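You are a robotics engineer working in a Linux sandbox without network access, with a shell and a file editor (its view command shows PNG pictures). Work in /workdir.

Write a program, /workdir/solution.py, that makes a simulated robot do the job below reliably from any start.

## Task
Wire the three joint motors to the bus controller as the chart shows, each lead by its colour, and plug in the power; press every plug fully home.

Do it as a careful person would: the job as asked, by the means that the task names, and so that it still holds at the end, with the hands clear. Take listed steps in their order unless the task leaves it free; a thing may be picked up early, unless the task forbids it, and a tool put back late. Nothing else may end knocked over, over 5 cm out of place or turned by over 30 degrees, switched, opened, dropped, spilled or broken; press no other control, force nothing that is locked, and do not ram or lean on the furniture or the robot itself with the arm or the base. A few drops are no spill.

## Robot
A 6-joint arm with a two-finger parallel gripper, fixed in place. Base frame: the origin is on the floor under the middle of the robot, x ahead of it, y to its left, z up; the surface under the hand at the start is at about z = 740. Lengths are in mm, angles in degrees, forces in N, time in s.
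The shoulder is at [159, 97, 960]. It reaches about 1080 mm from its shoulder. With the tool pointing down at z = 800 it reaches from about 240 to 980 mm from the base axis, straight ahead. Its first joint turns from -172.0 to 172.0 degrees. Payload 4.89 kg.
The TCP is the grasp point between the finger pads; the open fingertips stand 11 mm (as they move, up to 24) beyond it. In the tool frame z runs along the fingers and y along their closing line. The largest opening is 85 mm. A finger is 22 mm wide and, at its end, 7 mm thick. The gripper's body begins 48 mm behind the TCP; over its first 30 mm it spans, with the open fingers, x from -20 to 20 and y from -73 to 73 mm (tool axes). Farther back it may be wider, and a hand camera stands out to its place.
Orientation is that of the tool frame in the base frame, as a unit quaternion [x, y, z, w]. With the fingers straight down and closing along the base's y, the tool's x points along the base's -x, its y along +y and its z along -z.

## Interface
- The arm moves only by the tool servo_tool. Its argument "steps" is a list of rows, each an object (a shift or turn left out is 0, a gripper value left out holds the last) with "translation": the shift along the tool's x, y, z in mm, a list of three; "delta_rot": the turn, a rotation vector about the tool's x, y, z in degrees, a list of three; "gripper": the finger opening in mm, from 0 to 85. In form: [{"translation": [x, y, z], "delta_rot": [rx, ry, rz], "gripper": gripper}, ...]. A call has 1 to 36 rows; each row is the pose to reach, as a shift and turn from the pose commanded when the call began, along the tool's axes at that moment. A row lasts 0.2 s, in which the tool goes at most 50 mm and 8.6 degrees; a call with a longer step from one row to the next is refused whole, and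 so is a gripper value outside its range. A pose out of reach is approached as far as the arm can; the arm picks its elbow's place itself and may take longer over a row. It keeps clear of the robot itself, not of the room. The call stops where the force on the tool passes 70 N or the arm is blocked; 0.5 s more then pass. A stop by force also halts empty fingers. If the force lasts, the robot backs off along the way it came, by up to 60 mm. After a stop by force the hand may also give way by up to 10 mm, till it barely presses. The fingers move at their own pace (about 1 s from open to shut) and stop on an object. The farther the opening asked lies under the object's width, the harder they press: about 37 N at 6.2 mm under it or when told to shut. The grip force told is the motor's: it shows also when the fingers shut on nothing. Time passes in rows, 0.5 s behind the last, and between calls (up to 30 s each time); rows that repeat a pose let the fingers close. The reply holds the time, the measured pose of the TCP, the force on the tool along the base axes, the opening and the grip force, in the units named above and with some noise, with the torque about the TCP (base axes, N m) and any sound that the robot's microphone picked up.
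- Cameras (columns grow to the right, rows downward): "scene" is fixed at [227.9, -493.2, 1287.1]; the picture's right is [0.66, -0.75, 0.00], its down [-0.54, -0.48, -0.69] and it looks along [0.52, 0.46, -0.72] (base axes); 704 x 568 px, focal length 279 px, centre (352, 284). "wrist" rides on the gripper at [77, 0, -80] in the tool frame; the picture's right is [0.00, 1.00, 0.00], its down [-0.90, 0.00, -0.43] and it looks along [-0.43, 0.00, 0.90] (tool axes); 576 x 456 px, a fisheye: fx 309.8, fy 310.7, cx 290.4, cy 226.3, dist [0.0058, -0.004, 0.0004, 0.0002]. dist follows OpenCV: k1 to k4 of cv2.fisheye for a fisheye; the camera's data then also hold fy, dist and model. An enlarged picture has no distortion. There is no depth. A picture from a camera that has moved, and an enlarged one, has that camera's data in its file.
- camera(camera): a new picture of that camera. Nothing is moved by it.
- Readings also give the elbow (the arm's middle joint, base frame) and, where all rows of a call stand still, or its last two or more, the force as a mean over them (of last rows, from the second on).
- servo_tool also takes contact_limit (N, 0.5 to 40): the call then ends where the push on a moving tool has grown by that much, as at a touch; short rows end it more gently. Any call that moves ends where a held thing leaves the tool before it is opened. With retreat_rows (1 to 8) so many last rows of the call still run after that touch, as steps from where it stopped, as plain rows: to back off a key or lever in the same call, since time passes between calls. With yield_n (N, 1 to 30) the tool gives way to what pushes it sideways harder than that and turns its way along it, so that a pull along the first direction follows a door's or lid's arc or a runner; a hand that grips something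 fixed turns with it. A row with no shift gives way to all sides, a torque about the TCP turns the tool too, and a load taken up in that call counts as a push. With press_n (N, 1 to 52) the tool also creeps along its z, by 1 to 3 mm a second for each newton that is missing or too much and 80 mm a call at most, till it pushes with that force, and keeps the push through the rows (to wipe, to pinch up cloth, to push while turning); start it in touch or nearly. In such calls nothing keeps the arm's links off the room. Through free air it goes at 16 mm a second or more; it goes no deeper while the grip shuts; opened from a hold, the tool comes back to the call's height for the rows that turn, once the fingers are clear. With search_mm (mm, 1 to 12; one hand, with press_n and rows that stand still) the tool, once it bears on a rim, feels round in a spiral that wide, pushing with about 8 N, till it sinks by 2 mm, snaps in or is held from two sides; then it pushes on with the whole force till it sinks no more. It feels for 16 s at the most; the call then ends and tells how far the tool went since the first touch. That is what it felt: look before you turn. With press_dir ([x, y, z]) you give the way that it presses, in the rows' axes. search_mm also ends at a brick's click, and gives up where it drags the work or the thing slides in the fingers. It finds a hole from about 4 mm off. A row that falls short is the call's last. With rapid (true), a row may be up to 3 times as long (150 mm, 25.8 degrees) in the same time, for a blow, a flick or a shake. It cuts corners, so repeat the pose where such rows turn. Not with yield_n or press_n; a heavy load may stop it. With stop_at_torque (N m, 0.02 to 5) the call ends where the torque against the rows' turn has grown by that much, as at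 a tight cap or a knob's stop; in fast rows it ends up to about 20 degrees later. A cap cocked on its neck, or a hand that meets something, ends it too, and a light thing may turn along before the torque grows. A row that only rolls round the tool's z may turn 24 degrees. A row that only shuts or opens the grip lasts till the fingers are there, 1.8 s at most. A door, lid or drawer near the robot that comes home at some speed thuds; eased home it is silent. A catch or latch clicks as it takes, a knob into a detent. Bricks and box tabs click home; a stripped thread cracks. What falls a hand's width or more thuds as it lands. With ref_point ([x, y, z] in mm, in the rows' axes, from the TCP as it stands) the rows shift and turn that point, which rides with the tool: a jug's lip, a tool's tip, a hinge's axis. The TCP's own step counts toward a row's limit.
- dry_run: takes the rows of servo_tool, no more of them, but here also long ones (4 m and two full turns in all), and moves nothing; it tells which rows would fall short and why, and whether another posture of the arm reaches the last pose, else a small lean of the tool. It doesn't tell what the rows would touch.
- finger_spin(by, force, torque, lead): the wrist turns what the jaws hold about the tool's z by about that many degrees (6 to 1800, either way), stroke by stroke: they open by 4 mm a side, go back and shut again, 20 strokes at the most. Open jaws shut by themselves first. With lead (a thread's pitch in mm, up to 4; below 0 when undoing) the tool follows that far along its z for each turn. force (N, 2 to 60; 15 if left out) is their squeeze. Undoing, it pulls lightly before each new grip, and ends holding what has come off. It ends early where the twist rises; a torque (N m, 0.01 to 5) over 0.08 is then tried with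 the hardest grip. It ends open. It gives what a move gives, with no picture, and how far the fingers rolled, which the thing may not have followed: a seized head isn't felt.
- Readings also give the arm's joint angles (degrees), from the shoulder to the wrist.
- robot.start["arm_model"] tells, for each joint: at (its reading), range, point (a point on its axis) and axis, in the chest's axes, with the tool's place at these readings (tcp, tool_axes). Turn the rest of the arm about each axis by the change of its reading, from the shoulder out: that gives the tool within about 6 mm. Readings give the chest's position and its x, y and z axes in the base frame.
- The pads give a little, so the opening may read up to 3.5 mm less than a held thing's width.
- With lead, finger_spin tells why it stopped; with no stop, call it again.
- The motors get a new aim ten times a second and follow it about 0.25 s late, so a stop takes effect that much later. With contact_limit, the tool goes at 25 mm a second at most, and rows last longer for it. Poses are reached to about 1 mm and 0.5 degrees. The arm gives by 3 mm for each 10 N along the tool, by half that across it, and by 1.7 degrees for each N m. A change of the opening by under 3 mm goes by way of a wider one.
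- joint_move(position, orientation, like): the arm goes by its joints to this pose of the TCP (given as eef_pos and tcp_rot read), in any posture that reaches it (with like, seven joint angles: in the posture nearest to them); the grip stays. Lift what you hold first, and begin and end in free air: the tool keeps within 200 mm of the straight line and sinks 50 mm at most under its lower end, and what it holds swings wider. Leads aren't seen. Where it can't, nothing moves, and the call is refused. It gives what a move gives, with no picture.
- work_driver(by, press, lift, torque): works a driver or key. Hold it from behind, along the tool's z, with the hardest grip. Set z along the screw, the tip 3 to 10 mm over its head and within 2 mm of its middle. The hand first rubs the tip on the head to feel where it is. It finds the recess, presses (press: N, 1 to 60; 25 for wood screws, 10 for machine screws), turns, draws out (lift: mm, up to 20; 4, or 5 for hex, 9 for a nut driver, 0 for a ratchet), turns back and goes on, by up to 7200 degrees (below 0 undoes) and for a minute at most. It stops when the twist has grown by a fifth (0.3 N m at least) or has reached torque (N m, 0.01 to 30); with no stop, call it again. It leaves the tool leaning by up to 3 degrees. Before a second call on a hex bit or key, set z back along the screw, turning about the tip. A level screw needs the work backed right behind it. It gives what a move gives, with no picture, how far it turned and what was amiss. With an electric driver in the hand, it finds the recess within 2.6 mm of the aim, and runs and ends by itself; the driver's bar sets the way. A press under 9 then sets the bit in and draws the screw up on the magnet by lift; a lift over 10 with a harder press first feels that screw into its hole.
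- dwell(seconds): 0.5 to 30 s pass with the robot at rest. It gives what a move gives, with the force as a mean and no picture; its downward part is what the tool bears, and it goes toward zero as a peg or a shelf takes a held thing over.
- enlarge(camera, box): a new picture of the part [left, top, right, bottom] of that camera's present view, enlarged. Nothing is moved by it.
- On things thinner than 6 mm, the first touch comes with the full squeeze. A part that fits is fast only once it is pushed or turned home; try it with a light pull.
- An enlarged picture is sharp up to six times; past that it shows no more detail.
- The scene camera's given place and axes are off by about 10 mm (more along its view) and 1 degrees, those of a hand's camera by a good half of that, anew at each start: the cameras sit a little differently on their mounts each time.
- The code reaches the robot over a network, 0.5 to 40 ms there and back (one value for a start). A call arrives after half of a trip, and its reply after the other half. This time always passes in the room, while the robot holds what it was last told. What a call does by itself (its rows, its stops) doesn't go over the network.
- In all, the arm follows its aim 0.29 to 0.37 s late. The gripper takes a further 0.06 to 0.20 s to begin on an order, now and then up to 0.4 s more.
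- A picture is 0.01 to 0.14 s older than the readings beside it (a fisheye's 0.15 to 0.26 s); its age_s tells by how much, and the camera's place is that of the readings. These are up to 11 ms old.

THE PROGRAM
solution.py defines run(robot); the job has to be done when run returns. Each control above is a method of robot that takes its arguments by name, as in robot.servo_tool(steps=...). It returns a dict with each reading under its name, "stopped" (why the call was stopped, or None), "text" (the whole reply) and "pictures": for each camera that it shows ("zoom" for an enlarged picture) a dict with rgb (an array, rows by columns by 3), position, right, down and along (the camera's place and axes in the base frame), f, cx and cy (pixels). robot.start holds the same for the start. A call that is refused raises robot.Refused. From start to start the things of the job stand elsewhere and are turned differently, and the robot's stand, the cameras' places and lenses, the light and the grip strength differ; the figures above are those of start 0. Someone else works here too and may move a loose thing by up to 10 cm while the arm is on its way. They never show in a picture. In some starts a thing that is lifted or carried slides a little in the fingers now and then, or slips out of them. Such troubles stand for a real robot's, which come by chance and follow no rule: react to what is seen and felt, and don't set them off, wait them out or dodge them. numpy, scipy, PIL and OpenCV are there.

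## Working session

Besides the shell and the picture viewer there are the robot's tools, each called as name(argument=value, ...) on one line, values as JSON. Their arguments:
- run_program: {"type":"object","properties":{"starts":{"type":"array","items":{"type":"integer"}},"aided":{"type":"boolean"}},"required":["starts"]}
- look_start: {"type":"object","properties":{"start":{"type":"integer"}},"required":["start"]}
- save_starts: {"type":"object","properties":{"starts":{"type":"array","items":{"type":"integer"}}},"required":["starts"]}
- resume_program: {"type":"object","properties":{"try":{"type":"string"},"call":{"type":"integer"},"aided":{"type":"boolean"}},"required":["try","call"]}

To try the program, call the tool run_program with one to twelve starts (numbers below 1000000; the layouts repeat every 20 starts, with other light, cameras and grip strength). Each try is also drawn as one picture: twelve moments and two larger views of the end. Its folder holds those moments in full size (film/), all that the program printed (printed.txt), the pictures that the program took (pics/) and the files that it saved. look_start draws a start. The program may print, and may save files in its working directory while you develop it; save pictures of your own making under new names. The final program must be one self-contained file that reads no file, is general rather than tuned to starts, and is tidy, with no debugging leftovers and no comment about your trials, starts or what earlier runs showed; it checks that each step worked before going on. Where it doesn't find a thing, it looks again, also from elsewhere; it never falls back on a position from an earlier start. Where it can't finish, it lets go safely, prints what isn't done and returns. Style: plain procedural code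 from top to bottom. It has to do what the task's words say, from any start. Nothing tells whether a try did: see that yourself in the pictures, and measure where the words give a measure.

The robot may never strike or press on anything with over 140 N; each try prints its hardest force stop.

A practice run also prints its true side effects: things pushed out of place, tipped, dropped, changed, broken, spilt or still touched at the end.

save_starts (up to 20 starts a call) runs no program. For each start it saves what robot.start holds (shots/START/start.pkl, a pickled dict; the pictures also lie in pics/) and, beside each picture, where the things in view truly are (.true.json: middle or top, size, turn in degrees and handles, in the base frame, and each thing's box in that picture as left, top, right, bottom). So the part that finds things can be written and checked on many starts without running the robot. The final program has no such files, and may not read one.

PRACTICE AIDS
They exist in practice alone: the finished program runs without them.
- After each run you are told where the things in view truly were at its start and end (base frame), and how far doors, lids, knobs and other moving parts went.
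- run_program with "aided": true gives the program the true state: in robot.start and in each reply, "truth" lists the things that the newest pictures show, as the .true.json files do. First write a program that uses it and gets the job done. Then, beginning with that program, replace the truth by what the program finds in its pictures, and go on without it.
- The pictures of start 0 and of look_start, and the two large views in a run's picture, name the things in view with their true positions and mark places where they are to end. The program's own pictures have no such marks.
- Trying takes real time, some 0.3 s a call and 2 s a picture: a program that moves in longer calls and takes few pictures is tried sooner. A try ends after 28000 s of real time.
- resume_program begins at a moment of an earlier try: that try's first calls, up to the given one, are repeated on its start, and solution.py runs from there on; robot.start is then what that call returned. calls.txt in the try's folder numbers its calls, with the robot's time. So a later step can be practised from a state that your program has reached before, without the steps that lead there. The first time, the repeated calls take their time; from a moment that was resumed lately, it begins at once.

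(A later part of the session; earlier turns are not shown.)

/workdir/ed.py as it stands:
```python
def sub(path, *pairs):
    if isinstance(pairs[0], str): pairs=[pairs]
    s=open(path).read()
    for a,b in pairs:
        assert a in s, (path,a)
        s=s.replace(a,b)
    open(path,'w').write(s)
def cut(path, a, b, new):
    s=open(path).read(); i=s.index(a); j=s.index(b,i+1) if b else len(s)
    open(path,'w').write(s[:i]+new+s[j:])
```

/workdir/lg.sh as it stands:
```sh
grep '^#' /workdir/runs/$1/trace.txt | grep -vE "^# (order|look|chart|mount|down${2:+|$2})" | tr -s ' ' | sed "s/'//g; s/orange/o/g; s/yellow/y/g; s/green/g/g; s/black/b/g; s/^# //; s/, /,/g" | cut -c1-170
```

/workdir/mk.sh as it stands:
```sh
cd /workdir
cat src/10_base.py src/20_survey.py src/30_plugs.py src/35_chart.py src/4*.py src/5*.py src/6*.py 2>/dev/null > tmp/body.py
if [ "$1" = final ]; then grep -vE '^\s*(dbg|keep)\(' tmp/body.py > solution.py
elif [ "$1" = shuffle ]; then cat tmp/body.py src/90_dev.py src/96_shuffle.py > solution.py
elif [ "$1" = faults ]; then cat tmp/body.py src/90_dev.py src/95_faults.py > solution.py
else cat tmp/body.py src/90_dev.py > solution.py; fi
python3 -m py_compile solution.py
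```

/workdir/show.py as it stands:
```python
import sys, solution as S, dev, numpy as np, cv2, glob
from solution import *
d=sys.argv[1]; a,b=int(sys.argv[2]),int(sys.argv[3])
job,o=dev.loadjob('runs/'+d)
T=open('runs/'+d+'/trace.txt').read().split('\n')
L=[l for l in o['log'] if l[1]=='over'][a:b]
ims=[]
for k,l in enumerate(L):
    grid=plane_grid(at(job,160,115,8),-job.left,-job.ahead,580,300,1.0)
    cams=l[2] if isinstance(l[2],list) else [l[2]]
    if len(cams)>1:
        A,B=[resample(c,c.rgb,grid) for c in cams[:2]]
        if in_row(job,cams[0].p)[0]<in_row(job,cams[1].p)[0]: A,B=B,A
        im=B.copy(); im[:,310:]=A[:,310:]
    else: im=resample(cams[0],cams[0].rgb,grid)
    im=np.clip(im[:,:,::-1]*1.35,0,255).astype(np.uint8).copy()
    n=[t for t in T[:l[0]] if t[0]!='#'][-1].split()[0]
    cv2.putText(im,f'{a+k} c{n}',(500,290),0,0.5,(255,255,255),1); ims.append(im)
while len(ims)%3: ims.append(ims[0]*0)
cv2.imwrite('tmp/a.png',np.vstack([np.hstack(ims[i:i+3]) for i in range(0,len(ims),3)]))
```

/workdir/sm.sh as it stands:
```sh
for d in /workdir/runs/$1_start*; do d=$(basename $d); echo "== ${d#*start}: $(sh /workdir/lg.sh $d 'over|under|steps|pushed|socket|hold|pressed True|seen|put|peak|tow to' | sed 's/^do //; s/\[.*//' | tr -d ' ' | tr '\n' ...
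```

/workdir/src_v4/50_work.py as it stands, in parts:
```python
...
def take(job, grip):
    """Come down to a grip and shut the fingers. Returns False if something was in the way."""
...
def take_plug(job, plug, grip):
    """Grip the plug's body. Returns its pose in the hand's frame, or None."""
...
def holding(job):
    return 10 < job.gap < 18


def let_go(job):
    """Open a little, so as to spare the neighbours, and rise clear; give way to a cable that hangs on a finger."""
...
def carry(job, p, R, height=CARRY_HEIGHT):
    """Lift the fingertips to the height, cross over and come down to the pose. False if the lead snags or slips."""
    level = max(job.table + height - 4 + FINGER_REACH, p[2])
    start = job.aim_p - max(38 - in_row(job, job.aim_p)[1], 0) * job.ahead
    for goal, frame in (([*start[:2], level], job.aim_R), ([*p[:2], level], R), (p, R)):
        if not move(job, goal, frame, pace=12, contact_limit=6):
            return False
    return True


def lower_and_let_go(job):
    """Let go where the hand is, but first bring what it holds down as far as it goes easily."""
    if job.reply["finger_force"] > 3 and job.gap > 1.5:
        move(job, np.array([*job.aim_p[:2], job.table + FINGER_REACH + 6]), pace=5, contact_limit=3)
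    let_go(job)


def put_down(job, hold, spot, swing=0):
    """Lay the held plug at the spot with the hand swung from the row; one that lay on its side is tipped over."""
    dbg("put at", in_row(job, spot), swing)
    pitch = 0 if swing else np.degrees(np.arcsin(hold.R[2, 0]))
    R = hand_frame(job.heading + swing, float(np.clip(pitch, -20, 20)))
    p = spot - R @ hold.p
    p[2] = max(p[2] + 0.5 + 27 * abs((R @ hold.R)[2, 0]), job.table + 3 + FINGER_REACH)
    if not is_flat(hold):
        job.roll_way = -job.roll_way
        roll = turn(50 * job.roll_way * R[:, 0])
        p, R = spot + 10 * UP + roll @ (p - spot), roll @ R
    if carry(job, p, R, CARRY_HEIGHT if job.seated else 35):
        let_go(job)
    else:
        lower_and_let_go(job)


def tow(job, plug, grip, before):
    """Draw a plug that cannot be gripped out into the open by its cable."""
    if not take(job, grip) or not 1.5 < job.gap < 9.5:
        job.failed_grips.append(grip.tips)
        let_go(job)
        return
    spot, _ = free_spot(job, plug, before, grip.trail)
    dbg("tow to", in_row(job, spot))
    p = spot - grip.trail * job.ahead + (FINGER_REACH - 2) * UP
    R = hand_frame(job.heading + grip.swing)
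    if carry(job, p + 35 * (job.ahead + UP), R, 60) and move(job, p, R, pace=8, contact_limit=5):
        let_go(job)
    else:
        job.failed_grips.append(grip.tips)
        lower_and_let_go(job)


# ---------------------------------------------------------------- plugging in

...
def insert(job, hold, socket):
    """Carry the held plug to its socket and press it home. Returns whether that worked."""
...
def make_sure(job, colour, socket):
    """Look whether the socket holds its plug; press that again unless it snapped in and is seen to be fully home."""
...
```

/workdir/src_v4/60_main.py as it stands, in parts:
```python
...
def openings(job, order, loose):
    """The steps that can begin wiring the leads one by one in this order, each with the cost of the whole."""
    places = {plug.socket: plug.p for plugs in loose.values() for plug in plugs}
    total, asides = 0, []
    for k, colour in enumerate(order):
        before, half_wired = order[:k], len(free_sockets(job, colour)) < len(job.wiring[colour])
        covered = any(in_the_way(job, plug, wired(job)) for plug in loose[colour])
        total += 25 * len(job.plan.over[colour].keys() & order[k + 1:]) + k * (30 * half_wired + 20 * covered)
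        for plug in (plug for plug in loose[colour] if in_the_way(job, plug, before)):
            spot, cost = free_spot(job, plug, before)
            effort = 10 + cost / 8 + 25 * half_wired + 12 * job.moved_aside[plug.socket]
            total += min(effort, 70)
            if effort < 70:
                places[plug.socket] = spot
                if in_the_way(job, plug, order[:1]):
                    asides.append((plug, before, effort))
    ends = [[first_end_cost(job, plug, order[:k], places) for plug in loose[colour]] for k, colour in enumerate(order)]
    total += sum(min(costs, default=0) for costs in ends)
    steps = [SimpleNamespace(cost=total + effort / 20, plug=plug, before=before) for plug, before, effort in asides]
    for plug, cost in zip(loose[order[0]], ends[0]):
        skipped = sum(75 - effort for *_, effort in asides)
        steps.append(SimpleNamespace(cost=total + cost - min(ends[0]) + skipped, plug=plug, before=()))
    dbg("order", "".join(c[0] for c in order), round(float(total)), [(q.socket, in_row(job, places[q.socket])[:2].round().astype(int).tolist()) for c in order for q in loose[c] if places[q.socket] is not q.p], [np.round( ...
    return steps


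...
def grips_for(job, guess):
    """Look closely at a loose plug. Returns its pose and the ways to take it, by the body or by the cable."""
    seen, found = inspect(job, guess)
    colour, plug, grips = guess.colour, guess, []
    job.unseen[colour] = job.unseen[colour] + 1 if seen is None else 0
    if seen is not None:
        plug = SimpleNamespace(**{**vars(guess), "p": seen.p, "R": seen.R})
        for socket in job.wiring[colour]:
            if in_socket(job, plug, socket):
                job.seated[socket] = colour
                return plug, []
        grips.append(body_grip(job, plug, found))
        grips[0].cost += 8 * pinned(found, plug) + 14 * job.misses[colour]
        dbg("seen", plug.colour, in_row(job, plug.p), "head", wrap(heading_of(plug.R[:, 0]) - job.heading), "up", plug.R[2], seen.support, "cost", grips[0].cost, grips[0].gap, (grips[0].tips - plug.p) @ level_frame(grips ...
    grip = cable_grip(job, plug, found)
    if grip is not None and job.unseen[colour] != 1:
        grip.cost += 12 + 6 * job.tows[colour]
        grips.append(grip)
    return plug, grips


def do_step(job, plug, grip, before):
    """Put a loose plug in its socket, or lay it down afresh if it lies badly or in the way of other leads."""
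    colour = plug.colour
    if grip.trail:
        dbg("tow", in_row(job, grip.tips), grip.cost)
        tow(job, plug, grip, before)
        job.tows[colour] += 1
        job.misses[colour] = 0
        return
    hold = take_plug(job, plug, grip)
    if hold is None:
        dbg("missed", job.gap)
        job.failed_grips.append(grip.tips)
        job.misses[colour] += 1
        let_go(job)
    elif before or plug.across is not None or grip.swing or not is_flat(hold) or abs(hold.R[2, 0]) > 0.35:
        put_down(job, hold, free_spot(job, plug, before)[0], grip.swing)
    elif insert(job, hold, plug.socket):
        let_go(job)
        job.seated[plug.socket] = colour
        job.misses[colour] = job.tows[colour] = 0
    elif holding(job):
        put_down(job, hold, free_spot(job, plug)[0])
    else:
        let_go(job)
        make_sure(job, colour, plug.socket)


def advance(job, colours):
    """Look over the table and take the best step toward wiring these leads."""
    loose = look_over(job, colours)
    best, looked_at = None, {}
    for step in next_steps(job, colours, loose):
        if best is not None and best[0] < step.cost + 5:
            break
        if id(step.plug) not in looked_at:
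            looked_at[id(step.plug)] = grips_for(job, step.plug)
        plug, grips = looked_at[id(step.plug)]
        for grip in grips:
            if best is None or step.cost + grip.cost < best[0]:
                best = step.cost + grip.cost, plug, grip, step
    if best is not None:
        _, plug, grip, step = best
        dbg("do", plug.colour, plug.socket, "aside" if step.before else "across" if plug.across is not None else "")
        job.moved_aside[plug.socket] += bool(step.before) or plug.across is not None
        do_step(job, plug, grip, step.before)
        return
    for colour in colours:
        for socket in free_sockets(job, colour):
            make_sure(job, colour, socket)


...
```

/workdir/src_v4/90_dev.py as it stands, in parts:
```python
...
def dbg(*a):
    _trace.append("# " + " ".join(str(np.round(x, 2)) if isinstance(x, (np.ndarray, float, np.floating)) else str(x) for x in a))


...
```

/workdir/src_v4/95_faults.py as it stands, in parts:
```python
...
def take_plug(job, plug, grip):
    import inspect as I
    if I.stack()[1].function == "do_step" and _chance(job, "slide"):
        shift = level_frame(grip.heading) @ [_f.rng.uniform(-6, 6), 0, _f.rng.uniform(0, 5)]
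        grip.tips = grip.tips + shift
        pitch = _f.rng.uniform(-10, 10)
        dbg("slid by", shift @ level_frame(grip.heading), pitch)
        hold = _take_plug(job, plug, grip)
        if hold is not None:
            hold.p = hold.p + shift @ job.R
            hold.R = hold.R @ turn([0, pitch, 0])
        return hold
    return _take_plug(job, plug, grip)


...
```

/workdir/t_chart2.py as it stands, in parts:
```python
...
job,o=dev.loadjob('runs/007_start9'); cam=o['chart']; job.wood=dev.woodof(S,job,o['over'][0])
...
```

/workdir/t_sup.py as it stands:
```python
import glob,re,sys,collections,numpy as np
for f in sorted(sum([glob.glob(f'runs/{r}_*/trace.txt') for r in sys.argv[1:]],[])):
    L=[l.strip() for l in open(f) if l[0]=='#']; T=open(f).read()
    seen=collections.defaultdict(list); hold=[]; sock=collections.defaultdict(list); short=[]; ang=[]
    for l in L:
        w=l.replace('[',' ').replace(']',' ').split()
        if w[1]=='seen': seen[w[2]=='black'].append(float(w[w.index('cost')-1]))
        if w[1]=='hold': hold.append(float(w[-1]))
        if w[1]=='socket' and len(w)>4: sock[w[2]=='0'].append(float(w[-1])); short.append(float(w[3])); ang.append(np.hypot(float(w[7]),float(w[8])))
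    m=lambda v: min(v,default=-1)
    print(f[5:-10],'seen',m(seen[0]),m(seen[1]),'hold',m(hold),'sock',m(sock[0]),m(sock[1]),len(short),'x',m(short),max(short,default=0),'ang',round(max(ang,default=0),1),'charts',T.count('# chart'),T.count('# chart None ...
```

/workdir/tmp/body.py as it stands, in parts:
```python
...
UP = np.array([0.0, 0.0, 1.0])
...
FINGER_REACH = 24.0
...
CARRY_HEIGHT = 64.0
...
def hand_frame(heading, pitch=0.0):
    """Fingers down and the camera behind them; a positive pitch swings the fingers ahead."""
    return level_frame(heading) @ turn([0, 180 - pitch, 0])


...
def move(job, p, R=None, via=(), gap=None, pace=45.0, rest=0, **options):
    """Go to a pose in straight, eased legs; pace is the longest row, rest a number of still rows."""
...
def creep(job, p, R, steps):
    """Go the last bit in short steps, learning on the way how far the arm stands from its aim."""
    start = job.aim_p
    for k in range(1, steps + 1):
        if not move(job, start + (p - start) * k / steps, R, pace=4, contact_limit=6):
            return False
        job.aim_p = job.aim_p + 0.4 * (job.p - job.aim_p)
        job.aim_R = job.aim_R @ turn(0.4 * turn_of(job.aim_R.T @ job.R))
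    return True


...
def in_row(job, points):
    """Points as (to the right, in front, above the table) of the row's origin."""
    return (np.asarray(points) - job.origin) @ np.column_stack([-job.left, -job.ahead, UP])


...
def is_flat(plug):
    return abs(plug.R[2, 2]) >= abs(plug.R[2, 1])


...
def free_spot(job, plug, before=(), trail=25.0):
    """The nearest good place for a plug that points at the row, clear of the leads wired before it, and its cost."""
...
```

View /workdir/tmp/a.png

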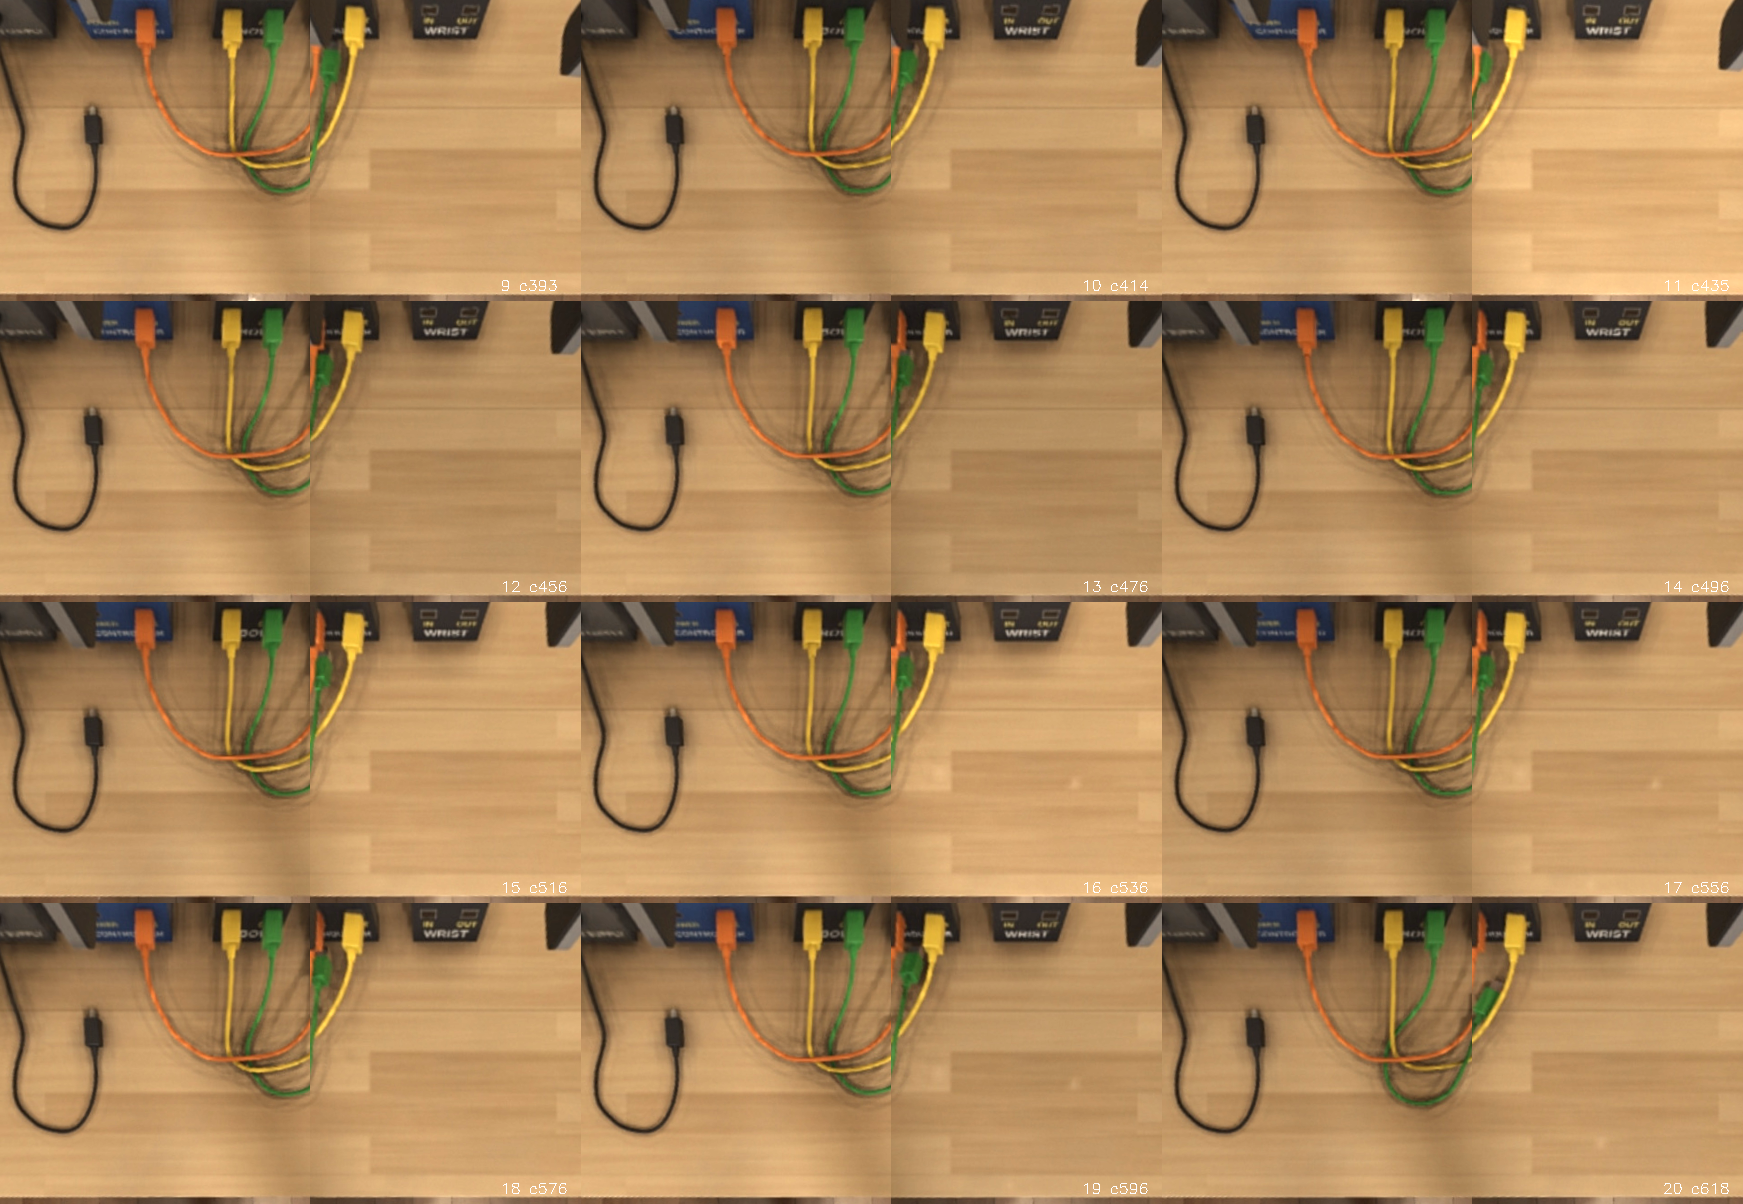

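```bash
cd /workdir; F="sed s/do_step>//;s/advance>//;s/contact_limit/cl/;s/>move>send//"; awk '$1>=445 && $1<=454 || $1>=485 && $1<=494 || $1>=402 && $1<=412' runs/028_start415/trace.txt | grep -v '^#' | $F | sed 's/  */ /g; s/\[-[0-9]*, [0-9]*, 0, [^]]*\]//' | cut -c1-170; sh lg.sh 028_start415 'over|steps|under|seen' | tail -32 | cut -c1-100 | head -16
```

```text
402 715.0 take>creep n=2 {'cl': 6} aim[188.1 122.1 61. ] at[187.2 123.6 59.8] F[-0.2 -0.4 -0.3] gap 14.1  []
403 716.0 take>creep n=2 {'cl': 6} aim[188.1 122.1 56. ] at[187.5 122.2 56.1] F[-0.3 0.3 -0.1] gap 14.1  []
404 717.7 tow>take n=5 {'cl': 4} aim[188.1 122.1 42. ] at[188. 123.1 42. ] F[0.4 0.6 0.6] gap 14.1  []
405 719.0 tow>take>set_fingers>send n=1 {} aim[188.1 122.1 42. ] at[188. 123.2 42. ] F[-0.2 0.2 0.4] gap 3.0  []
406 721.2 tow>carry n=5 {'cl': 6} aim[188.1 122.1 80. ] at[187. 121.4 79.6] F[ 0.1 0.3 -0.5] gap 3.0  []
407 723.1 tow>carry n=5 {'cl': 6} aim[156. 114.8 80. ] at[169.9 116.4 79.5] F[ 2.3 -2.5 -1.5] gap 3.0  ["stopped in row 4: the force on the tool changed by as much as was
408 726.0 tow>lower_and_let_go n=15 {'cl': 3} aim[169.6 117.9 30. ] at[170.6 117.5 44.5] F[ 3. -1.3 0.8] gap 3.0  ["stopped in row 12: the force on the tool changed by as
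409 727.3 lower_and_let_go>let_go>set_fingers>send n=1 {} aim[169.6 117.9 44.5] at[169. 118.3 44.6] F[ 0.5 -0.5 0. ] gap 14.5  []
410 732.5 lower_and_let_go>let_go n=13 {'cl': 4} aim[169.6 117.9 139. ] at[168.7 118.4 138.1] F[-0. 0.3 -0. ] gap 14.5  []
411 734.8 look_over>place_camera n=8 {} aim[293.9 100. 196. ] at[294.5 111.6 194.5] F[ 0.2 -0. 0. ] gap 85.2  []
412 wire>look_over>look camera
445 797.2 take>creep n=3 {'cl': 6} aim[188.8 44.8 53.5] at[192.6 45.6 52.8] F[-0.1 0.2 0.3] gap 22.8  []
446 798.9 take_plug>take n=5 {'cl': 4} aim[188.8 44.8 39.5] at[192. 44.4 39.3] F[-0.4 -0.1 0.9] gap 22.8  []
447 800.1 take_plug>take>set_fingers>send n=1 {} aim[188.8 44.8 39.5] at[191.5 44.9 39.4] F[-0.1 0.1 0.2] gap 15.2  []
448 802.2 insert>carry n=6 {'cl': 6} aim[188.8 44.8 84. ] at[191.6 46.3 63.2] F[-0.2 1.2 -2.1] gap 15.2  ["stopped in row 5: the force on the tool changed by as much as w
449 803.4 put_down>carry n=3 {'cl': 6} aim[188.8 44.8 84. ] at[191.5 47. 64.5] F[-0.1 1.5 -3.1] gap 15.2  ["stopped in row 2: the force on the tool changed by as much as 
450 805.7 put_down>lower_and_let_go n=11 {'cl': 3} aim[188.8 44.8 30. ] at[191.3 44.9 42. ] F[ 0.2 -0.2 0.1] gap 15.2  ["stopped in row 9: the force on the tool changed b
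451 807.0 lower_and_let_go>let_go>set_fingers>send n=1 {} aim[188.8 44.8 42. ] at[191.3 44.9 42. ] F[ 0.1 -0.3 0. ] gap 23.1  []
452 812.3 lower_and_let_go>let_go n=13 {'cl': 4} aim[188.8 44.8 139. ] at[191.6 44.6 138.9] F[-0.1 0.1 0.1] gap 23.1  []
453 814.6 look_over>place_camera n=8 {} aim[293.9 100. 196. ] at[295.8 103.9 195.8] F[ 0.1 0.1 -0. ] gap 84.8  []
454 wire>look_over>look camera
485 873.3 take>creep n=2 {'cl': 6} aim[190.8 46.7 56.6] at[191.9 47. 55.9] F[-0.6 -0.4 0.4] gap 23.6  []
486 874.4 take>creep n=2 {'cl': 6} aim[190.8 46.7 51.6] at[191. 46.3 52.3] F[ 0.9 -0.1 0.3] gap 23.6  []
487 876.0 take_plug>take n=5 {'cl': 4} aim[190.8 46.7 37.6] at[191. 46.3 37.7] F[-0.1 -0.2 -0.9] gap 23.6  []
488 877.3 take_plug>take>set_fingers>send n=1 {} aim[190.8 46.7 37.6] at[191.1 46.3 37.8] F[ 0.2 -0. 0.1] gap 15.3  []
489 879.5 put_down>carry n=6 {'cl': 6} aim[190.8 46.7 84. ] at[192. 47.3 61.3] F[-0.4 2. -3.8] gap 15.3  ["stopped in row 5: the force on the tool changed by as much as w
490 881.8 put_down>lower_and_let_go n=10 {'cl': 3} aim[190.8 46.7 30. ] at[191.2 45.8 37.8] F[ 0.7 -1. 0.8] gap 15.3  ["stopped in row 9: the force on the tool changed by
491 883.1 lower_and_let_go>let_go>set_fingers>send n=1 {} aim[190.8 46.7 37.8] at[192. 45.6 37.8] F[-0.1 -0.1 0.3] gap 22.7  []
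492 888.6 lower_and_let_go>let_go n=14 {'cl': 4} aim[190.8 46.7 139. ] at[190.7 46.2 139.5] F[-0.3 -0.1 -0.1] gap 23.2  []
493 890.9 look_over>place_camera n=8 {} aim[293.9 100. 196. ] at[292.8 101.1 195.8] F[0.2 0.3 0.1] gap 84.9  []
494 wire>look_over>look camera
socket 6
do g 6 
tow [179.52 130.69 9.11] 43.33
tow to [268. 56. 6.5]
do g 6 
put at [342. 56. 6.5] 100.0
do g 6 
hold [-0.08 -0.21 -0.86] [ 0.01 -0.14 -0.36] 1.0
pushed [-4.54 0.19 0.28] [-7.49 0.57 1.2 ]
pressed True [1.19 0.12 0.28]
socket 1 [ 0.13 -0.21 0.21] [1.07 0.13 0.29] 0.89
socket 2 [0.14 0.23 0.09] [-0.05 -0.27 0.03] 0.95
socket 3 [ 0.45 -0.01 -0.39] [-1. -0.15 0.49] 0.95
socket 4 [-1.98 -1.21 0.97] [1.01 1.39 3.7 ] 0.99
pressed False [ 0.61 -0.2 0.82]
socket 4 [ 0.34 -0.02 0.09] [-0.29 0.21 0.17] 0.98
```

```bash
cd /workdir; sh lg.sh 028_start415 'over|socket|hold|pushed|pressed True' | awk '/SHUF/{f=1} /do o 1/{exit} f' | sed 's/up \[[^]]*\]//; s/ 2[03] \[.*//' | cut -c1-120; python3 show.py 028_start415 0 6
```

```text
do SHUFFLED|
under {y: {g: [192,212]},g: {y: [244,194]}}
steps [(gL,40),(gR,40),(gL,53),(gR,53),(gL aside,55)]
seen g [186.35 72.92 6.32] head -6.82  0.84 cost 0.0
do g 3 
under {y: {g: [174,164]},g: {y: [213,155]}}
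steps [(oR aside,73),(yR aside,74),(yL aside,74),(yR aside,87),(yL aside,87)]
seen o [ 90.87 100.32 6.49] head 13.26  0.82 cost 0.0
do o 4 aside
put at [ 74. 100. 6.5] -0.0
under {y: {g: [174,164]},g: {y: [213,155]}}
steps [(yL,60),(yR aside,72),(yR aside,72),(yL aside,72),(yL aside,72)]
seen y [189.98 145.14 6.7 ] head -18.05  0.93 cost 73.37
do y 2 
tow [176.38 188.4 0.7 ] 13.18
tow to [178. 130. 6.5]
under {y: {g: [185,151]},g: {y: [232,110]}}
steps [(yR,59),(yL,59),(yR aside,68),(yL aside,68),(yR aside,69)]
seen y [229.51 97.99 7.2 ] head 21.03  0.98 cost 8.54
seen y [176.23 130.72 6.63] head 1.65  0.98 cost 40.45
do y 5 
under {y: {g: [174,154]},g: {y: [254,96]}}
steps [(yL,58),(yL,88),(yL aside,105),(gR,133),(yL aside,142)]
seen y [137.41 109.35 6.34] head 38.94  0.89 cost 47.35
do y 2 
tow [199.13 176.19 0.7 ] 20.36
tow to [166. 74. 6.5]
under {y: {g: [186,145]},g: {y: [238,90]}}
steps [(yL,58),(yL,88),(yL aside,106),(gR,133),(yL aside,151)]
seen y [165.09 73.52 6.53] head 8.69  0.96 cost 0.0
do y 2 
under {y: {g: [193,116]},g: {y: [212,88]}}
steps [(gR,3),(oR,53),(oL,109)]
seen g [259.48 50.4 7.53] head -46.87  0.9 cost 141.41
seen o [ 72.41 100.49 6.66] head 10.1  0.9 cost 0.0
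do o 4 
under {y: {o: [188,113],g: [192,125]},g: {o: [186,121],y: [212,88]}}
steps [(oL,50),(gR,55)]
seen o [ 17.34 109.37 6.57] head 64.91  0.85 cost 0.0
```

View /workdir/tmp/a.png

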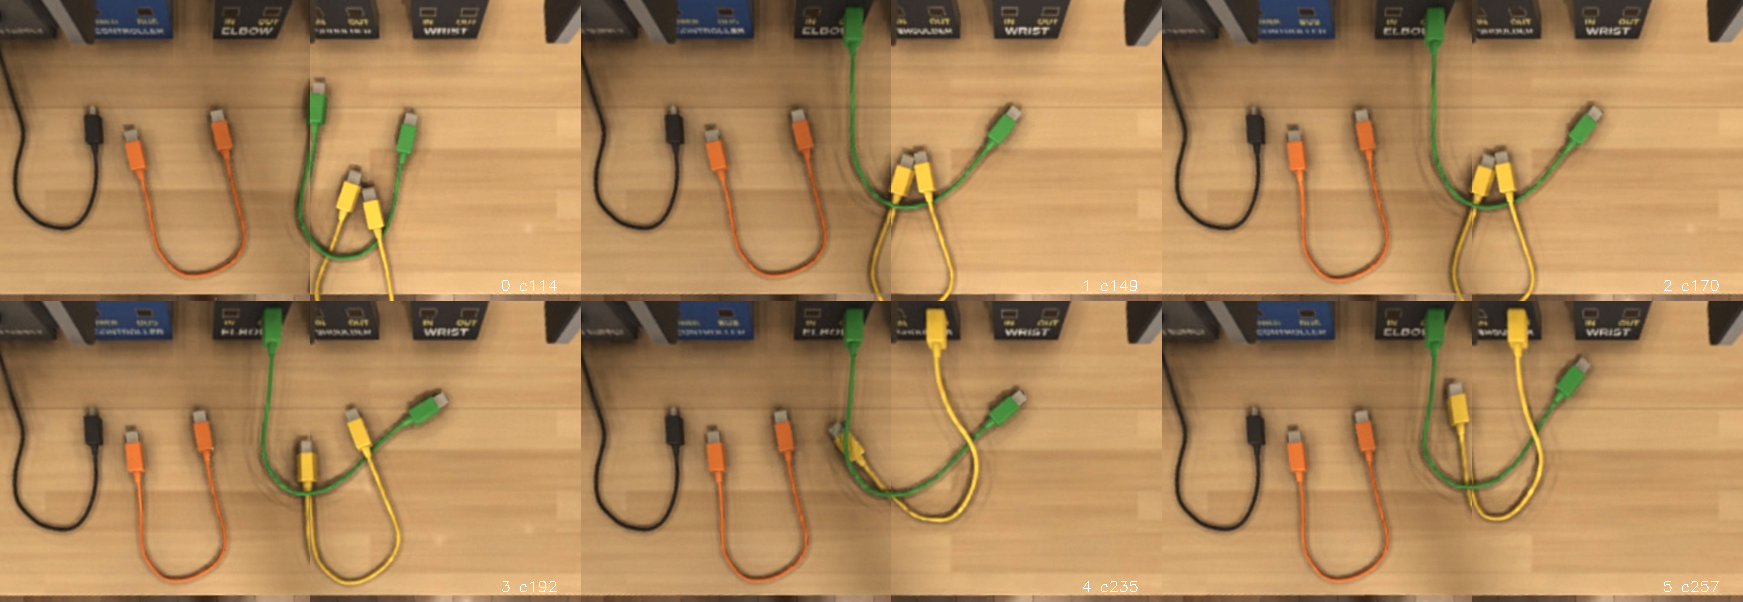

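```bash
cd /workdir; cat > tmp/e.py <<'E'
from ed import *
sub('src/50_work.py',
('''    """Lift the fingertips to the height, cross over and come down to the pose. False if the lead snags or slips."""
    level = max(job.table + height - 4 + FINGER_REACH, p[2])
    start = job.aim_p - max(38 - in_row(job, job.aim_p)[1], 0) * job.ahead
    for goal, frame in (([*start[:2], level], job.aim_R), ([*p[:2], level], R), (p, R)):
        if not move(job, goal, frame, pace=12, contact_limit=6):
            return False
    return True
''','''    """Draw clear of the row, lift to the height, cross over and come down. False if the lead snags or slips."""
    level = max(job.table + height - 4 + FINGER_REACH, p[2])
    under_plug = any(abs((job.sockets[socket] - job.aim_p) @ job.left) < 20 for socket in job.seated)
    back = max((72 if under_plug else 38) - in_row(job, job.aim_p)[1], 0)
    start = job.aim_p - back * job.ahead
    legs = [(start + 3 * UP, job.aim_R)] if back else []
    legs += [([*start[:2], level], job.aim_R), ([*p[:2], level], R), (p, R)]
    return all(move(job, goal, frame, pace=12, contact_limit=6) for goal, frame in legs)
'''),
('''    if carry(job, p, R, CARRY_HEIGHT if job.seated else 35):
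        let_go(job)
    else:
        lower_and_let_go(job)
''','''    if carry(job, p, R, CARRY_HEIGHT if job.seated else 35):
        let_go(job)
        return True
    lower_and_let_go(job)
    return False
'''),
('''    """Lay the held plug at the spot with the hand swung from the row; one that lay on its side is tipped over."""
''','''    """Lay the held plug at the spot, tipping it over if it lay on its side. Returns whether it got there."""
'''))
cut('src/60_main.py','''    hold = take_plug(job, plug, grip)
    if hold is None:''','def advance','''    hold = take_plug(job, plug, grip)
    if hold is None:
        dbg("missed", job.gap)
        let_go(job)
        worked = False
    elif before or plug.across is not None or grip.swing or not is_flat(hold) or abs(hold.R[2, 0]) > 0.35:
        worked = put_down(job, hold, free_spot(job, plug, before)[0], grip.swing)
    elif insert(job, hold, plug.socket):
        let_go(job)
        job.seated[plug.socket] = colour
        job.misses[colour] = job.tows[colour] = 0
        worked = True
    elif holding(job):
        worked = put_down(job, hold, free_spot(job, plug)[0])
    else:
        let_go(job)
        make_sure(job, colour, plug.socket)
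        worked = True
    if not worked:
        dbg("snagged")
        job.failed_grips.append(grip.tips)
        job.misses[colour] += 1


''')
sub('src/60_main.py','20 * covered)','50 * covered)')
E
PYTHONPATH=. python3 tmp/e.py; sed -n '/^def do_step/,/^def advance/p' src/60_main.py
```

```text
def do_step(job, plug, grip, before):
    """Put a loose plug in its socket, or lay it down afresh if it lies badly or in the way of other leads."""
    colour = plug.colour
    if grip.trail:
        dbg("tow", in_row(job, grip.tips), grip.cost)
        tow(job, plug, grip, before)
        job.tows[colour] += 1
        job.misses[colour] = 0
        return
    hold = take_plug(job, plug, grip)
    if hold is None:
        dbg("missed", job.gap)
        let_go(job)
        worked = False
    elif before or plug.across is not None or grip.swing or not is_flat(hold) or abs(hold.R[2, 0]) > 0.35:
        worked = put_down(job, hold, free_spot(job, plug, before)[0], grip.swing)
    elif insert(job, hold, plug.socket):
        let_go(job)
        job.seated[plug.socket] = colour
        job.misses[colour] = job.tows[colour] = 0
        worked = True
    elif holding(job):
        worked = put_down(job, hold, free_spot(job, plug)[0])
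    else:
        let_go(job)
        make_sure(job, colour, plug.socket)
        worked = True
    if not worked:
        dbg("snagged")
        job.failed_grips.append(grip.tips)
        job.misses[colour] += 1


def advance(job, colours):
```

```bash
cd /workdir; cat > tmp/e.py <<'E'
from ed import *
cut('src/60_main.py','def do_step(','def advance','''def handle(job, plug, grip, before):
    """Put a loose plug in its socket, or lay it down afresh if it lies badly or in the way of other leads.

    Returns False if the grip missed or the plug could not be carried off.
    """
    hold = take_plug(job, plug, grip)
    if hold is None:
        dbg("missed", job.gap)
        let_go(job)
        return False
    if before or plug.across is not None or grip.swing or not is_flat(hold) or abs(hold.R[2, 0]) > 0.35:
        return put_down(job, hold, free_spot(job, plug, before)[0], grip.swing)
    if insert(job, hold, plug.socket):
        let_go(job)
        job.seated[plug.socket] = plug.colour
        job.misses[plug.colour] = job.tows[plug.colour] = 0
        return True
    if holding(job):
        return put_down(job, hold, free_spot(job, plug)[0])
    let_go(job)
    make_sure(job, plug.colour, plug.socket)
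    return True


def do_step(job, plug, grip, before):
    """Work on a plug with this grip, and keep count so that what does not help is not tried over and over."""
    if grip.trail:
        dbg("tow", in_row(job, grip.tips), grip.cost)
        worked = tow(job, plug, grip, before)
        job.tows[plug.colour] += 1
        job.misses[plug.colour] = 0
    else:
        worked = handle(job, plug, grip, before)
        job.misses[plug.colour] += not worked
    if not worked:
        dbg("FAILED")
        job.failed_grips.append(grip.tips)


''')
sub('src/60_main.py','14 * job.misses[colour]','8 * job.misses[colour]')
cut('src/50_work.py','def tow(','# ---------------------------------------------------------------- plugging in','''def tow(job, plug, grip, before):
    """Draw a plug that cannot be gripped out into the open by its cable. Returns whether the hand got there."""
    if not take(job, grip) or not 1.5 < job.gap < 9.5:
        let_go(job)
        return False
    spot, _ = free_spot(job, plug, before, grip.trail)
    dbg("tow to", in_row(job, spot))
    p = spot - grip.trail * job.ahead + (FINGER_REACH - 2) * UP
    R = hand_frame(job.heading + grip.swing)
    if carry(job, p + 35 * (job.ahead + UP), R, 60) and move(job, p, R, pace=8, contact_limit=5):
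        let_go(job)
        return True
    lower_and_let_go(job)
    return False


''')
sub('src/95_faults.py','== "do_step"','== "handle"')
E
PYTHONPATH=. python3 tmp/e.py; sh mk.sh; python3 t_plan.py 3 | diff - tmp/plan_before.txt && echo same; sh mk.sh shuffle
```

```text
same
```

run_program(starts=[422,426,428,432,433,435,438,431,434], aided=true)

```text
start 422: the program ran to its end; ended at 722 s after 441 calls; force stops 0; side effects: none; picture: runs/029_start422/film.png
truly, at the start (base frame, mm): orange lead middle [517.0, -287.0, 743.0]; orange plug middle [596.0, -345.0, 746.0], turned -153.0 degrees; orange plug middle [518.0, -385.0, 746.0], turned -153.0 degrees; yellow lead middle [406.0, -382.0, 743.0]; yellow plug middle [483.0, -442.0, 746.0], turned -155.0 degrees; yellow plug middle [404.0, -480.0, 746.0], turned -155.0 degrees; green lead middle [298.0, -598.0, 743.0]; green plug middle [395.0, -609.0, 746.0], turned -123.0 degrees; green plug middle [347.0, -683.0, 746.0], turned -123.0 degrees; power lead middle [652.0, -271.0, 749.0]; black plug middle [666.0, -342.0, 746.0], turned -141.0 degrees
truly, at the end (base frame, mm): orange lead middle [524.0, -423.0, 770.0]; orange plug middle [641.0, -416.0, 782.0], turned -135.0 degrees; orange plug middle [517.0, -540.0, 782.0], turned -135.0 degrees; yellow lead middle [480.0, -459.0, 770.0]; yellow plug middle [587.0, -470.0, 782.0], turned -135.0 degrees; yellow plug middle [491.0, -566.0, 782.0], turned -135.0 degrees; green lead middle [447.0, -496.0, 773.0]; green plug middle [562.0, -495.0, 782.0], turned -135.0 degrees; green plug middle [446.0, -611.0, 782.0], turned -135.0 degrees; power lead middle [642.0, -304.0, 760.0]; black plug middle [670.0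, -385.0, 782.0], turned -135.0 degrees; wiring chart middle [748.0, -652.0, 873.0], turned -140.0 degrees
Done: every plug is home.

start 426: the program ran to its end; ended at 753 s after 462 calls; force stops 0; side effects: none; picture: runs/029_start426/film.png
truly, at the start (base frame, mm): orange lead middle [485.0, -268.0, 743.0]; orange plug middle [573.0, -310.0, 746.0], turned -142.0 degrees; orange plug middle [504.0, -364.0, 746.0], turned -142.0 degrees; yellow lead middle [358.0, -344.0, 743.0]; yellow plug middle [443.0, -394.0, 746.0], turned -147.0 degrees; yellow plug middle [369.0, -442.0, 746.0], turned -147.0 degrees; green lead middle [285.0, -524.0, 743.0]; green plug middle [383.0, -531.0, 746.0], turned -120.0 degrees; green plug middle [339.0, -607.0, 746.0], turned -120.0 degrees; power lead middle [615.0, -241.0, 749.0]; black plug middle [634.0, -314.0, 746.0], turned -135.0 degrees
truly, at the end (base frame, mm): orange lead middle [489.0, -388.0, 771.0]; orange plug middle [606.0, -380.0, 782.0], turned -135.0 degrees; orange plug middle [482.0, -505.0, 782.0], turned -135.0 degrees; yellow lead middle [446.0, -424.0, 767.0]; yellow plug middle [552.0, -434.0, 782.0], turned -135.0 degrees; yellow plug middle [456.0, -530.0, 782.0], turned -135.0 degrees; green lead middle [412.0, -461.0, 773.0]; green plug middle [527.0, -460.0, 782.0], turned -135.0 degrees; green plug middle [411.0, -576.0, 782.0], turned -135.0 degrees; power lead middle [609.0, -266.0, 760.0]; black plug middle [634.0, -350.0, 782.0], turned -135.0 degrees; wiring chart middle [664.0, -707.0, 873.0], turned -140.0 degrees
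Done: every plug is home.

start 428: the program ran to its end; ended at 1398 s after 824 calls; force stops 0; side effects: none; picture: runs/029_start428/film.png
truly, at the start (base frame, mm): orange lead middle [526.0, -359.0, 743.0]; orange plug middle [622.0, -378.0, 746.0], turned -127.0 degrees; orange plug middle [569.0, -448.0, 746.0], turned -127.0 degrees; yellow lead middle [443.0, -467.0, 743.0]; yellow plug middle [540.0, -484.0, 746.0], turned -126.0 degrees; yellow plug middle [488.0, -555.0, 746.0], turned -126.0 degrees; green lead middle [301.0, -496.0, 742.0]; green plug middle [399.0, -508.0, 746.0], turned -123.0 degrees; green plug middle [351.0, -582.0, 746.0], turned -123.0 degrees; power lead middle [694.0, -289.0, 749.0]; black plug middle [697.0, -352.0, 746.0], turned -141.0 degrees
truly, at the end (base frame, mm): orange lead middle [559.0, -461.0, 764.0]; orange plug middle [676.0, -452.0, 782.0], turned -132.0 degrees; orange plug middle [552.0, -576.0, 782.0], turned -135.0 degrees; yellow lead middle [517.0, -497.0, 761.0]; yellow plug middle [623.0, -505.0, 782.0], turned -135.0 degrees; yellow plug middle [527.0, -601.0, 782.0], turned -135.0 degrees; green lead middle [488.0, -531.0, 766.0]; green plug middle [597.0, -530.0, 782.0], turned -135.0 degrees; green plug middle [481.0, -646.0, 782.0], turned -136.0 degrees; power lead middle [679.0, -338.0, 761.0]; black plug middle [705.0, -420.0, 782.0], turned -135.0 degrees; wiring chart middle [833.0, -719.0, 873.0], turned -129.0 degrees
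Done: every plug is home.

start 432: the program ran to its end; ended at 795 s after 481 calls; force stops 0; side effects: none; picture: runs/029_start432/film.png
truly, at the start (base frame, mm): orange lead middle [558.0, -387.0, 743.0]; orange plug middle [623.0, -461.0, 746.0], turned -165.0 degrees; orange plug middle [538.0, -483.0, 746.0], turned -165.0 degrees; yellow lead middle [409.0, -503.0, 743.0]; yellow plug middle [506.0, -520.0, 746.0], turned -127.0 degrees; yellow plug middle [453.0, -591.0, 746.0], turned -127.0 degrees; green lead middle [285.0, -540.0, 743.0]; green plug middle [378.0, -572.0, 746.0], turned -135.0 degrees; green plug middle [316.0, -634.0, 746.0], turned -135.0 degrees; power lead middle [646.0, -329.0, 749.0]; black plug middle [635.0, -391.0, 746.0], turned -135.0 degrees
truly, at the end (base frame, mm): orange lead middle [524.0, -494.0, 771.0]; orange plug middle [641.0, -486.0, 782.0], turned -135.0 degrees; orange plug middle [517.0, -611.0, 782.0], turned -135.0 degrees; yellow lead middle [481.0, -530.0, 767.0]; yellow plug middle [588.0, -540.0, 782.0], turned -135.0 degrees; yellow plug middle [491.0, -636.0, 782.0], turned -135.0 degrees; green lead middle [447.0, -567.0, 773.0]; green plug middle [562.0, -566.0, 782.0], turned -135.0 degrees; green plug middle [446.0, -682.0, 782.0], turned -135.0 degrees; power lead middle [645.0, -370.0, 761.0]; black plug middle [670.0, -456.0, 782.0], turned -135.0 degrees
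Done: every plug is home.

start 433: the program ran to its end; ended at 737 s after 471 calls; force stops 0; side effects: none; picture: runs/029_start433/film.png
truly, at the start (base frame, mm): orange lead middle [459.0, -211.0, 743.0]; orange plug middle [549.0, -250.0, 746.0], turned -140.0 degrees; orange plug middle [481.0, -307.0, 746.0], turned -140.0 degrees; yellow lead middle [402.0, -332.0, 743.0]; yellow plug middle [487.0, -381.0, 746.0], turned -146.0 degrees; yellow plug middle [414.0, -430.0, 746.0], turned -146.0 degrees; green lead middle [215.0, -341.0, 742.0]; green plug middle [311.0, -361.0, 746.0], turned -128.0 degrees; green plug middle [257.0, -430.0, 746.0], turned -128.0 degrees; power lead middle [603.0, -176.0, 749.0]; black plug middle [602.0, -255.0, 746.0], turned -137.0 degrees
truly, at the end (base frame, mm): orange lead middle [488.0, -317.0, 772.0]; orange plug middle [605.0, -310.0, 782.0], turned -135.0 degrees; orange plug middle [481.0, -434.0, 782.0], turned -135.0 degrees; yellow lead middle [445.0, -353.0, 769.0]; yellow plug middle [552.0, -364.0, 782.0], turned -135.0 degrees; yellow plug middle [456.0, -460.0, 782.0], turned -135.0 degrees; green lead middle [411.0, -390.0, 774.0]; green plug middle [526.0, -389.0, 782.0], turned -135.0 degrees; green plug middle [411.0, -505.0, 782.0], turned -135.0 degrees; power lead middle [609.0, -194.0, 760.0]; black plug middle [634.0, -279.0, 782.0], turned -135.0 degrees
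Done: every plug is home.

start 435: the program ran to its end; ended at 816 s after 488 calls; force stops 0; side effects: none; picture: runs/029_start435/film.png
truly, at the start (base frame, mm): orange lead middle [515.0, -356.0, 743.0]; orange plug middle [612.0, -365.0, 746.0], turned -122.0 degrees; orange plug middle [566.0, -439.0, 746.0], turned -122.0 degrees; yellow lead middle [443.0, -442.0, 743.0]; yellow plug middle [531.0, -485.0, 746.0], turned -143.0 degrees; yellow plug middle [461.0, -538.0, 746.0], turned -143.0 degrees; green lead middle [371.0, -574.0, 743.0]; green plug middle [467.0, -598.0, 746.0], turned -131.0 degrees; green plug middle [409.0, -665.0, 746.0], turned -131.0 degrees; power lead middle [676.0, -294.0, 749.0]; black plug middle [660.0, -352.0, 746.0], turned -132.0 degrees
truly, at the end (base frame, mm): orange lead middle [560.0, -458.0, 772.0]; orange plug middle [677.0, -451.0, 782.0], turned -135.0 degrees; orange plug middle [552.0, -576.0, 782.0], turned -135.0 degrees; yellow lead middle [516.0, -494.0, 768.0]; yellow plug middle [623.0, -505.0, 782.0], turned -135.0 degrees; yellow plug middle [527.0, -601.0, 782.0], turned -135.0 degrees; green lead middle [483.0, -532.0, 773.0]; green plug middle [597.0, -531.0, 782.0], turned -135.0 degrees; green plug middle [481.0, -647.0, 782.0], turned -135.0 degrees; power lead middle [681.0, -334.0, 761.0]; black plug middle [705.0, -420.0, 782.0], turned -135.0 degrees
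Done: every plug is home.

start 438: the program ran to its end; ended at 779 s after 464 calls; force stops 0; side effects: none; picture: runs/029_start438/film.png
truly, at the start (base frame, mm): orange lead middle [606.0, -374.0, 743.0]; orange plug middle [671.0, -447.0, 746.0], turned -165.0 degrees; orange plug middle [586.0, -470.0, 746.0], turned -165.0 degrees; yellow lead middle [476.0, -456.0, 743.0]; yellow plug middle [549.0, -523.0, 746.0], turned -159.0 degrees; yellow plug middle [466.0, -554.0, 746.0], turned -159.0 degrees; green lead middle [370.0, -672.0, 743.0]; green plug middle [468.0, -683.0, 746.0], turned -123.0 degrees; green plug middle [420.0, -757.0, 746.0], turned -123.0 degrees; power lead middle [718.0, -330.0, 749.0]; black plug middle [708.0, -396.0, 746.0], turned -141.0 degrees
truly, at the end (base frame, mm): orange lead middle [595.0, -494.0, 772.0]; orange plug middle [712.0, -486.0, 782.0], turned -135.0 degrees; orange plug middle [587.0, -611.0, 782.0], turned -135.0 degrees; yellow lead middle [551.0, -529.0, 768.0]; yellow plug middle [658.0, -540.0, 782.0], turned -135.0 degrees; yellow plug middle [562.0, -636.0, 782.0], turned -135.0 degrees; green lead middle [518.0, -567.0, 774.0]; green plug middle [633.0, -566.0, 782.0], turned -135.0 degrees; green plug middle [517.0, -682.0, 782.0], turned -135.0 degrees; power lead middle [715.0, -372.0, 761.0]; black plug middle [740.0, -456.0, 782.0], turned -135.0 degrees
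Done: every plug is home.

start 431: the program ran to its end; ended at 1577 s after 899 calls; force stops 0; side effects: none; picture: runs/029_start431/film.png
truly, at the start (base frame, mm): orange lead middle [494.0, -233.0, 743.0]; orange plug middle [583.0, -274.0, 746.0], turned -141.0 degrees; orange plug middle [515.0, -329.0, 746.0], turned -141.0 degrees; yellow lead middle [287.0, -405.0, 743.0]; yellow plug middle [385.0, -409.0, 746.0], turned -119.0 degrees; yellow plug middle [343.0, -486.0, 746.0], turned -119.0 degrees; green lead middle [191.0, -507.0, 743.0]; green plug middle [287.0, -525.0, 746.0], turned -127.0 degrees; green plug middle [235.0, -595.0, 746.0], turned -127.0 degrees; power lead middle [571.0, -282.0, 754.0]; black plug middle [572.0, -371.0, 746.0], turned -138.0 degrees
truly, at the end (base frame, mm): orange lead middle [456.0, -425.0, 763.0]; orange plug middle [570.0, -416.0, 782.0], turned -135.0 degrees; orange plug middle [446.0, -540.0, 782.0], turned -136.0 degrees; yellow lead middle [435.0, -473.0, 774.0]; yellow plug middle [516.0, -470.0, 782.0], turned -135.0 degrees; yellow plug middle [420.0, -566.0, 782.0], turned -135.0 degrees; green lead middle [378.0, -497.0, 768.0]; green plug middle [491.0, -495.0, 782.0], turned -135.0 degrees; green plug middle [375.0, -611.0, 782.0], turned -135.0 degrees; power lead middle [577.0, -296.0, 762.0]; black plug middle [599.0, -385.0, 782.0], turned -135.0 degrees
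Done: every plug is home.

start 434: the program ran to its end; ended at 850 s after 506 calls; force stops 0; side effects: none; picture: runs/029_start434/film.png
truly, at the start (base frame, mm): orange lead middle [468.0, -251.0, 743.0]; orange plug middle [564.0, -273.0, 746.0], turned -130.0 degrees; orange plug middle [508.0, -341.0, 746.0], turned -130.0 degrees; yellow lead middle [331.0, -248.0, 742.0]; yellow plug middle [412.0, -304.0, 746.0], turned -151.0 degrees; yellow plug middle [335.0, -347.0, 746.0], turned -151.0 degrees; green lead middle [266.0, -484.0, 743.0]; green plug middle [337.0, -551.0, 746.0], turned -159.0 degrees; power lead middle [539.0, -225.0, 752.0]; black plug middle [523.0, -296.0, 746.0], turned -133.0 degrees
truly, at the end (base frame, mm): orange lead middle [418.0, -388.0, 772.0]; orange plug middle [535.0, -381.0, 782.0], turned -135.0 degrees; orange plug middle [411.0, -505.0, 782.0], turned -135.0 degrees; yellow lead middle [374.0, -423.0, 772.0]; yellow plug middle [481.0, -434.0, 782.0], turned -135.0 degrees; yellow plug middle [385.0, -530.0, 782.0], turned -135.0 degrees; green lead middle [342.0, -462.0, 768.0]; green plug middle [456.0, -460.0, 782.0], turned -135.0 degrees; green plug middle [340.0, -576.0, 782.0], turned -135.0 degrees; power lead middle [545.0, -257.0, 763.0]; black plug middle [564.0, -350.0, 782.0], turned -135.0 degrees; wiring chart middle [666.0, -678.0, 873.0], turned -147.0 degrees
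Done: every plug is home.
```

```bash
cd /workdir; sh sm.sh 029; python3 t_sup.py 029 | grep -E '428|431'; python3 show.py 029_start428 0 12
```

```text
== 422: SHUFFLED| o4 o1 y2 y5 g3 g6 b0 
== 426: SHUFFLED| y2 o4aside y5 o4 o1 g3 g6 b0 
== 428: SHUFFLED| g3aside y2aside o4 y2aside tow y5across g3across y5across tow FAILED o1 g6 g3 tow g3 tow g3 g3 g3 g3 FAILED y5 tow FAILED y5 y2 g3 missed23.5 FAILED g3 tow g3 tow g3 pressedFalse b0 
== 431: SHUFFLED| b0aside o4 b0aside o1 tow o1 g3aside FAILED y2 y5 missed22.9 FAILED g3aside missed23.0 FAILED y5 missed23.6 FAILED y5 missed20.5 FAILED y5 tow y5 missed23.5 FAILED y5 missed23.2 FAILED y5 missed23.1 FAILED y5 tow y5 missed23.8 FAILED g3aside missed23.5 FAILED y5 missed22.8 FAILED g3aside tow hooked FAILED y5 g3 g6 pressedFalse pressedFalse b0 tow b0 
== 432: SHUFFLED| y2across y2aside o4 o1 y5 y2 g3 g6 b0 
== 433: SHUFFLED| o4 o1 y2aside g6 g3 y2 y5 b0 
== 434: SHUFFLED| g3 g6 b0aside o4 pressedFalse y2aside o1 y5 y2 b0 
== 435: SHUFFLED| y5 y2 o4 b0aside o1 tow o1 g3 g6 b0 
== 438: SHUFFLED| y5aside o1 o4 y5 y2 g3 g6 b0 
029_start428 seen 0.65 0.64 hold 0.48 sock 0.89 0.81 14 x -2.15 0.77 ang 2.6 charts 2 0 looks 2.0 survey 9
029_start431 seen 0.7 0.43 hold 0.94 sock 0.83 0.76 15 x -6.14 0.38 ang 6.5 charts 2 0 looks 2.0 survey 9
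```

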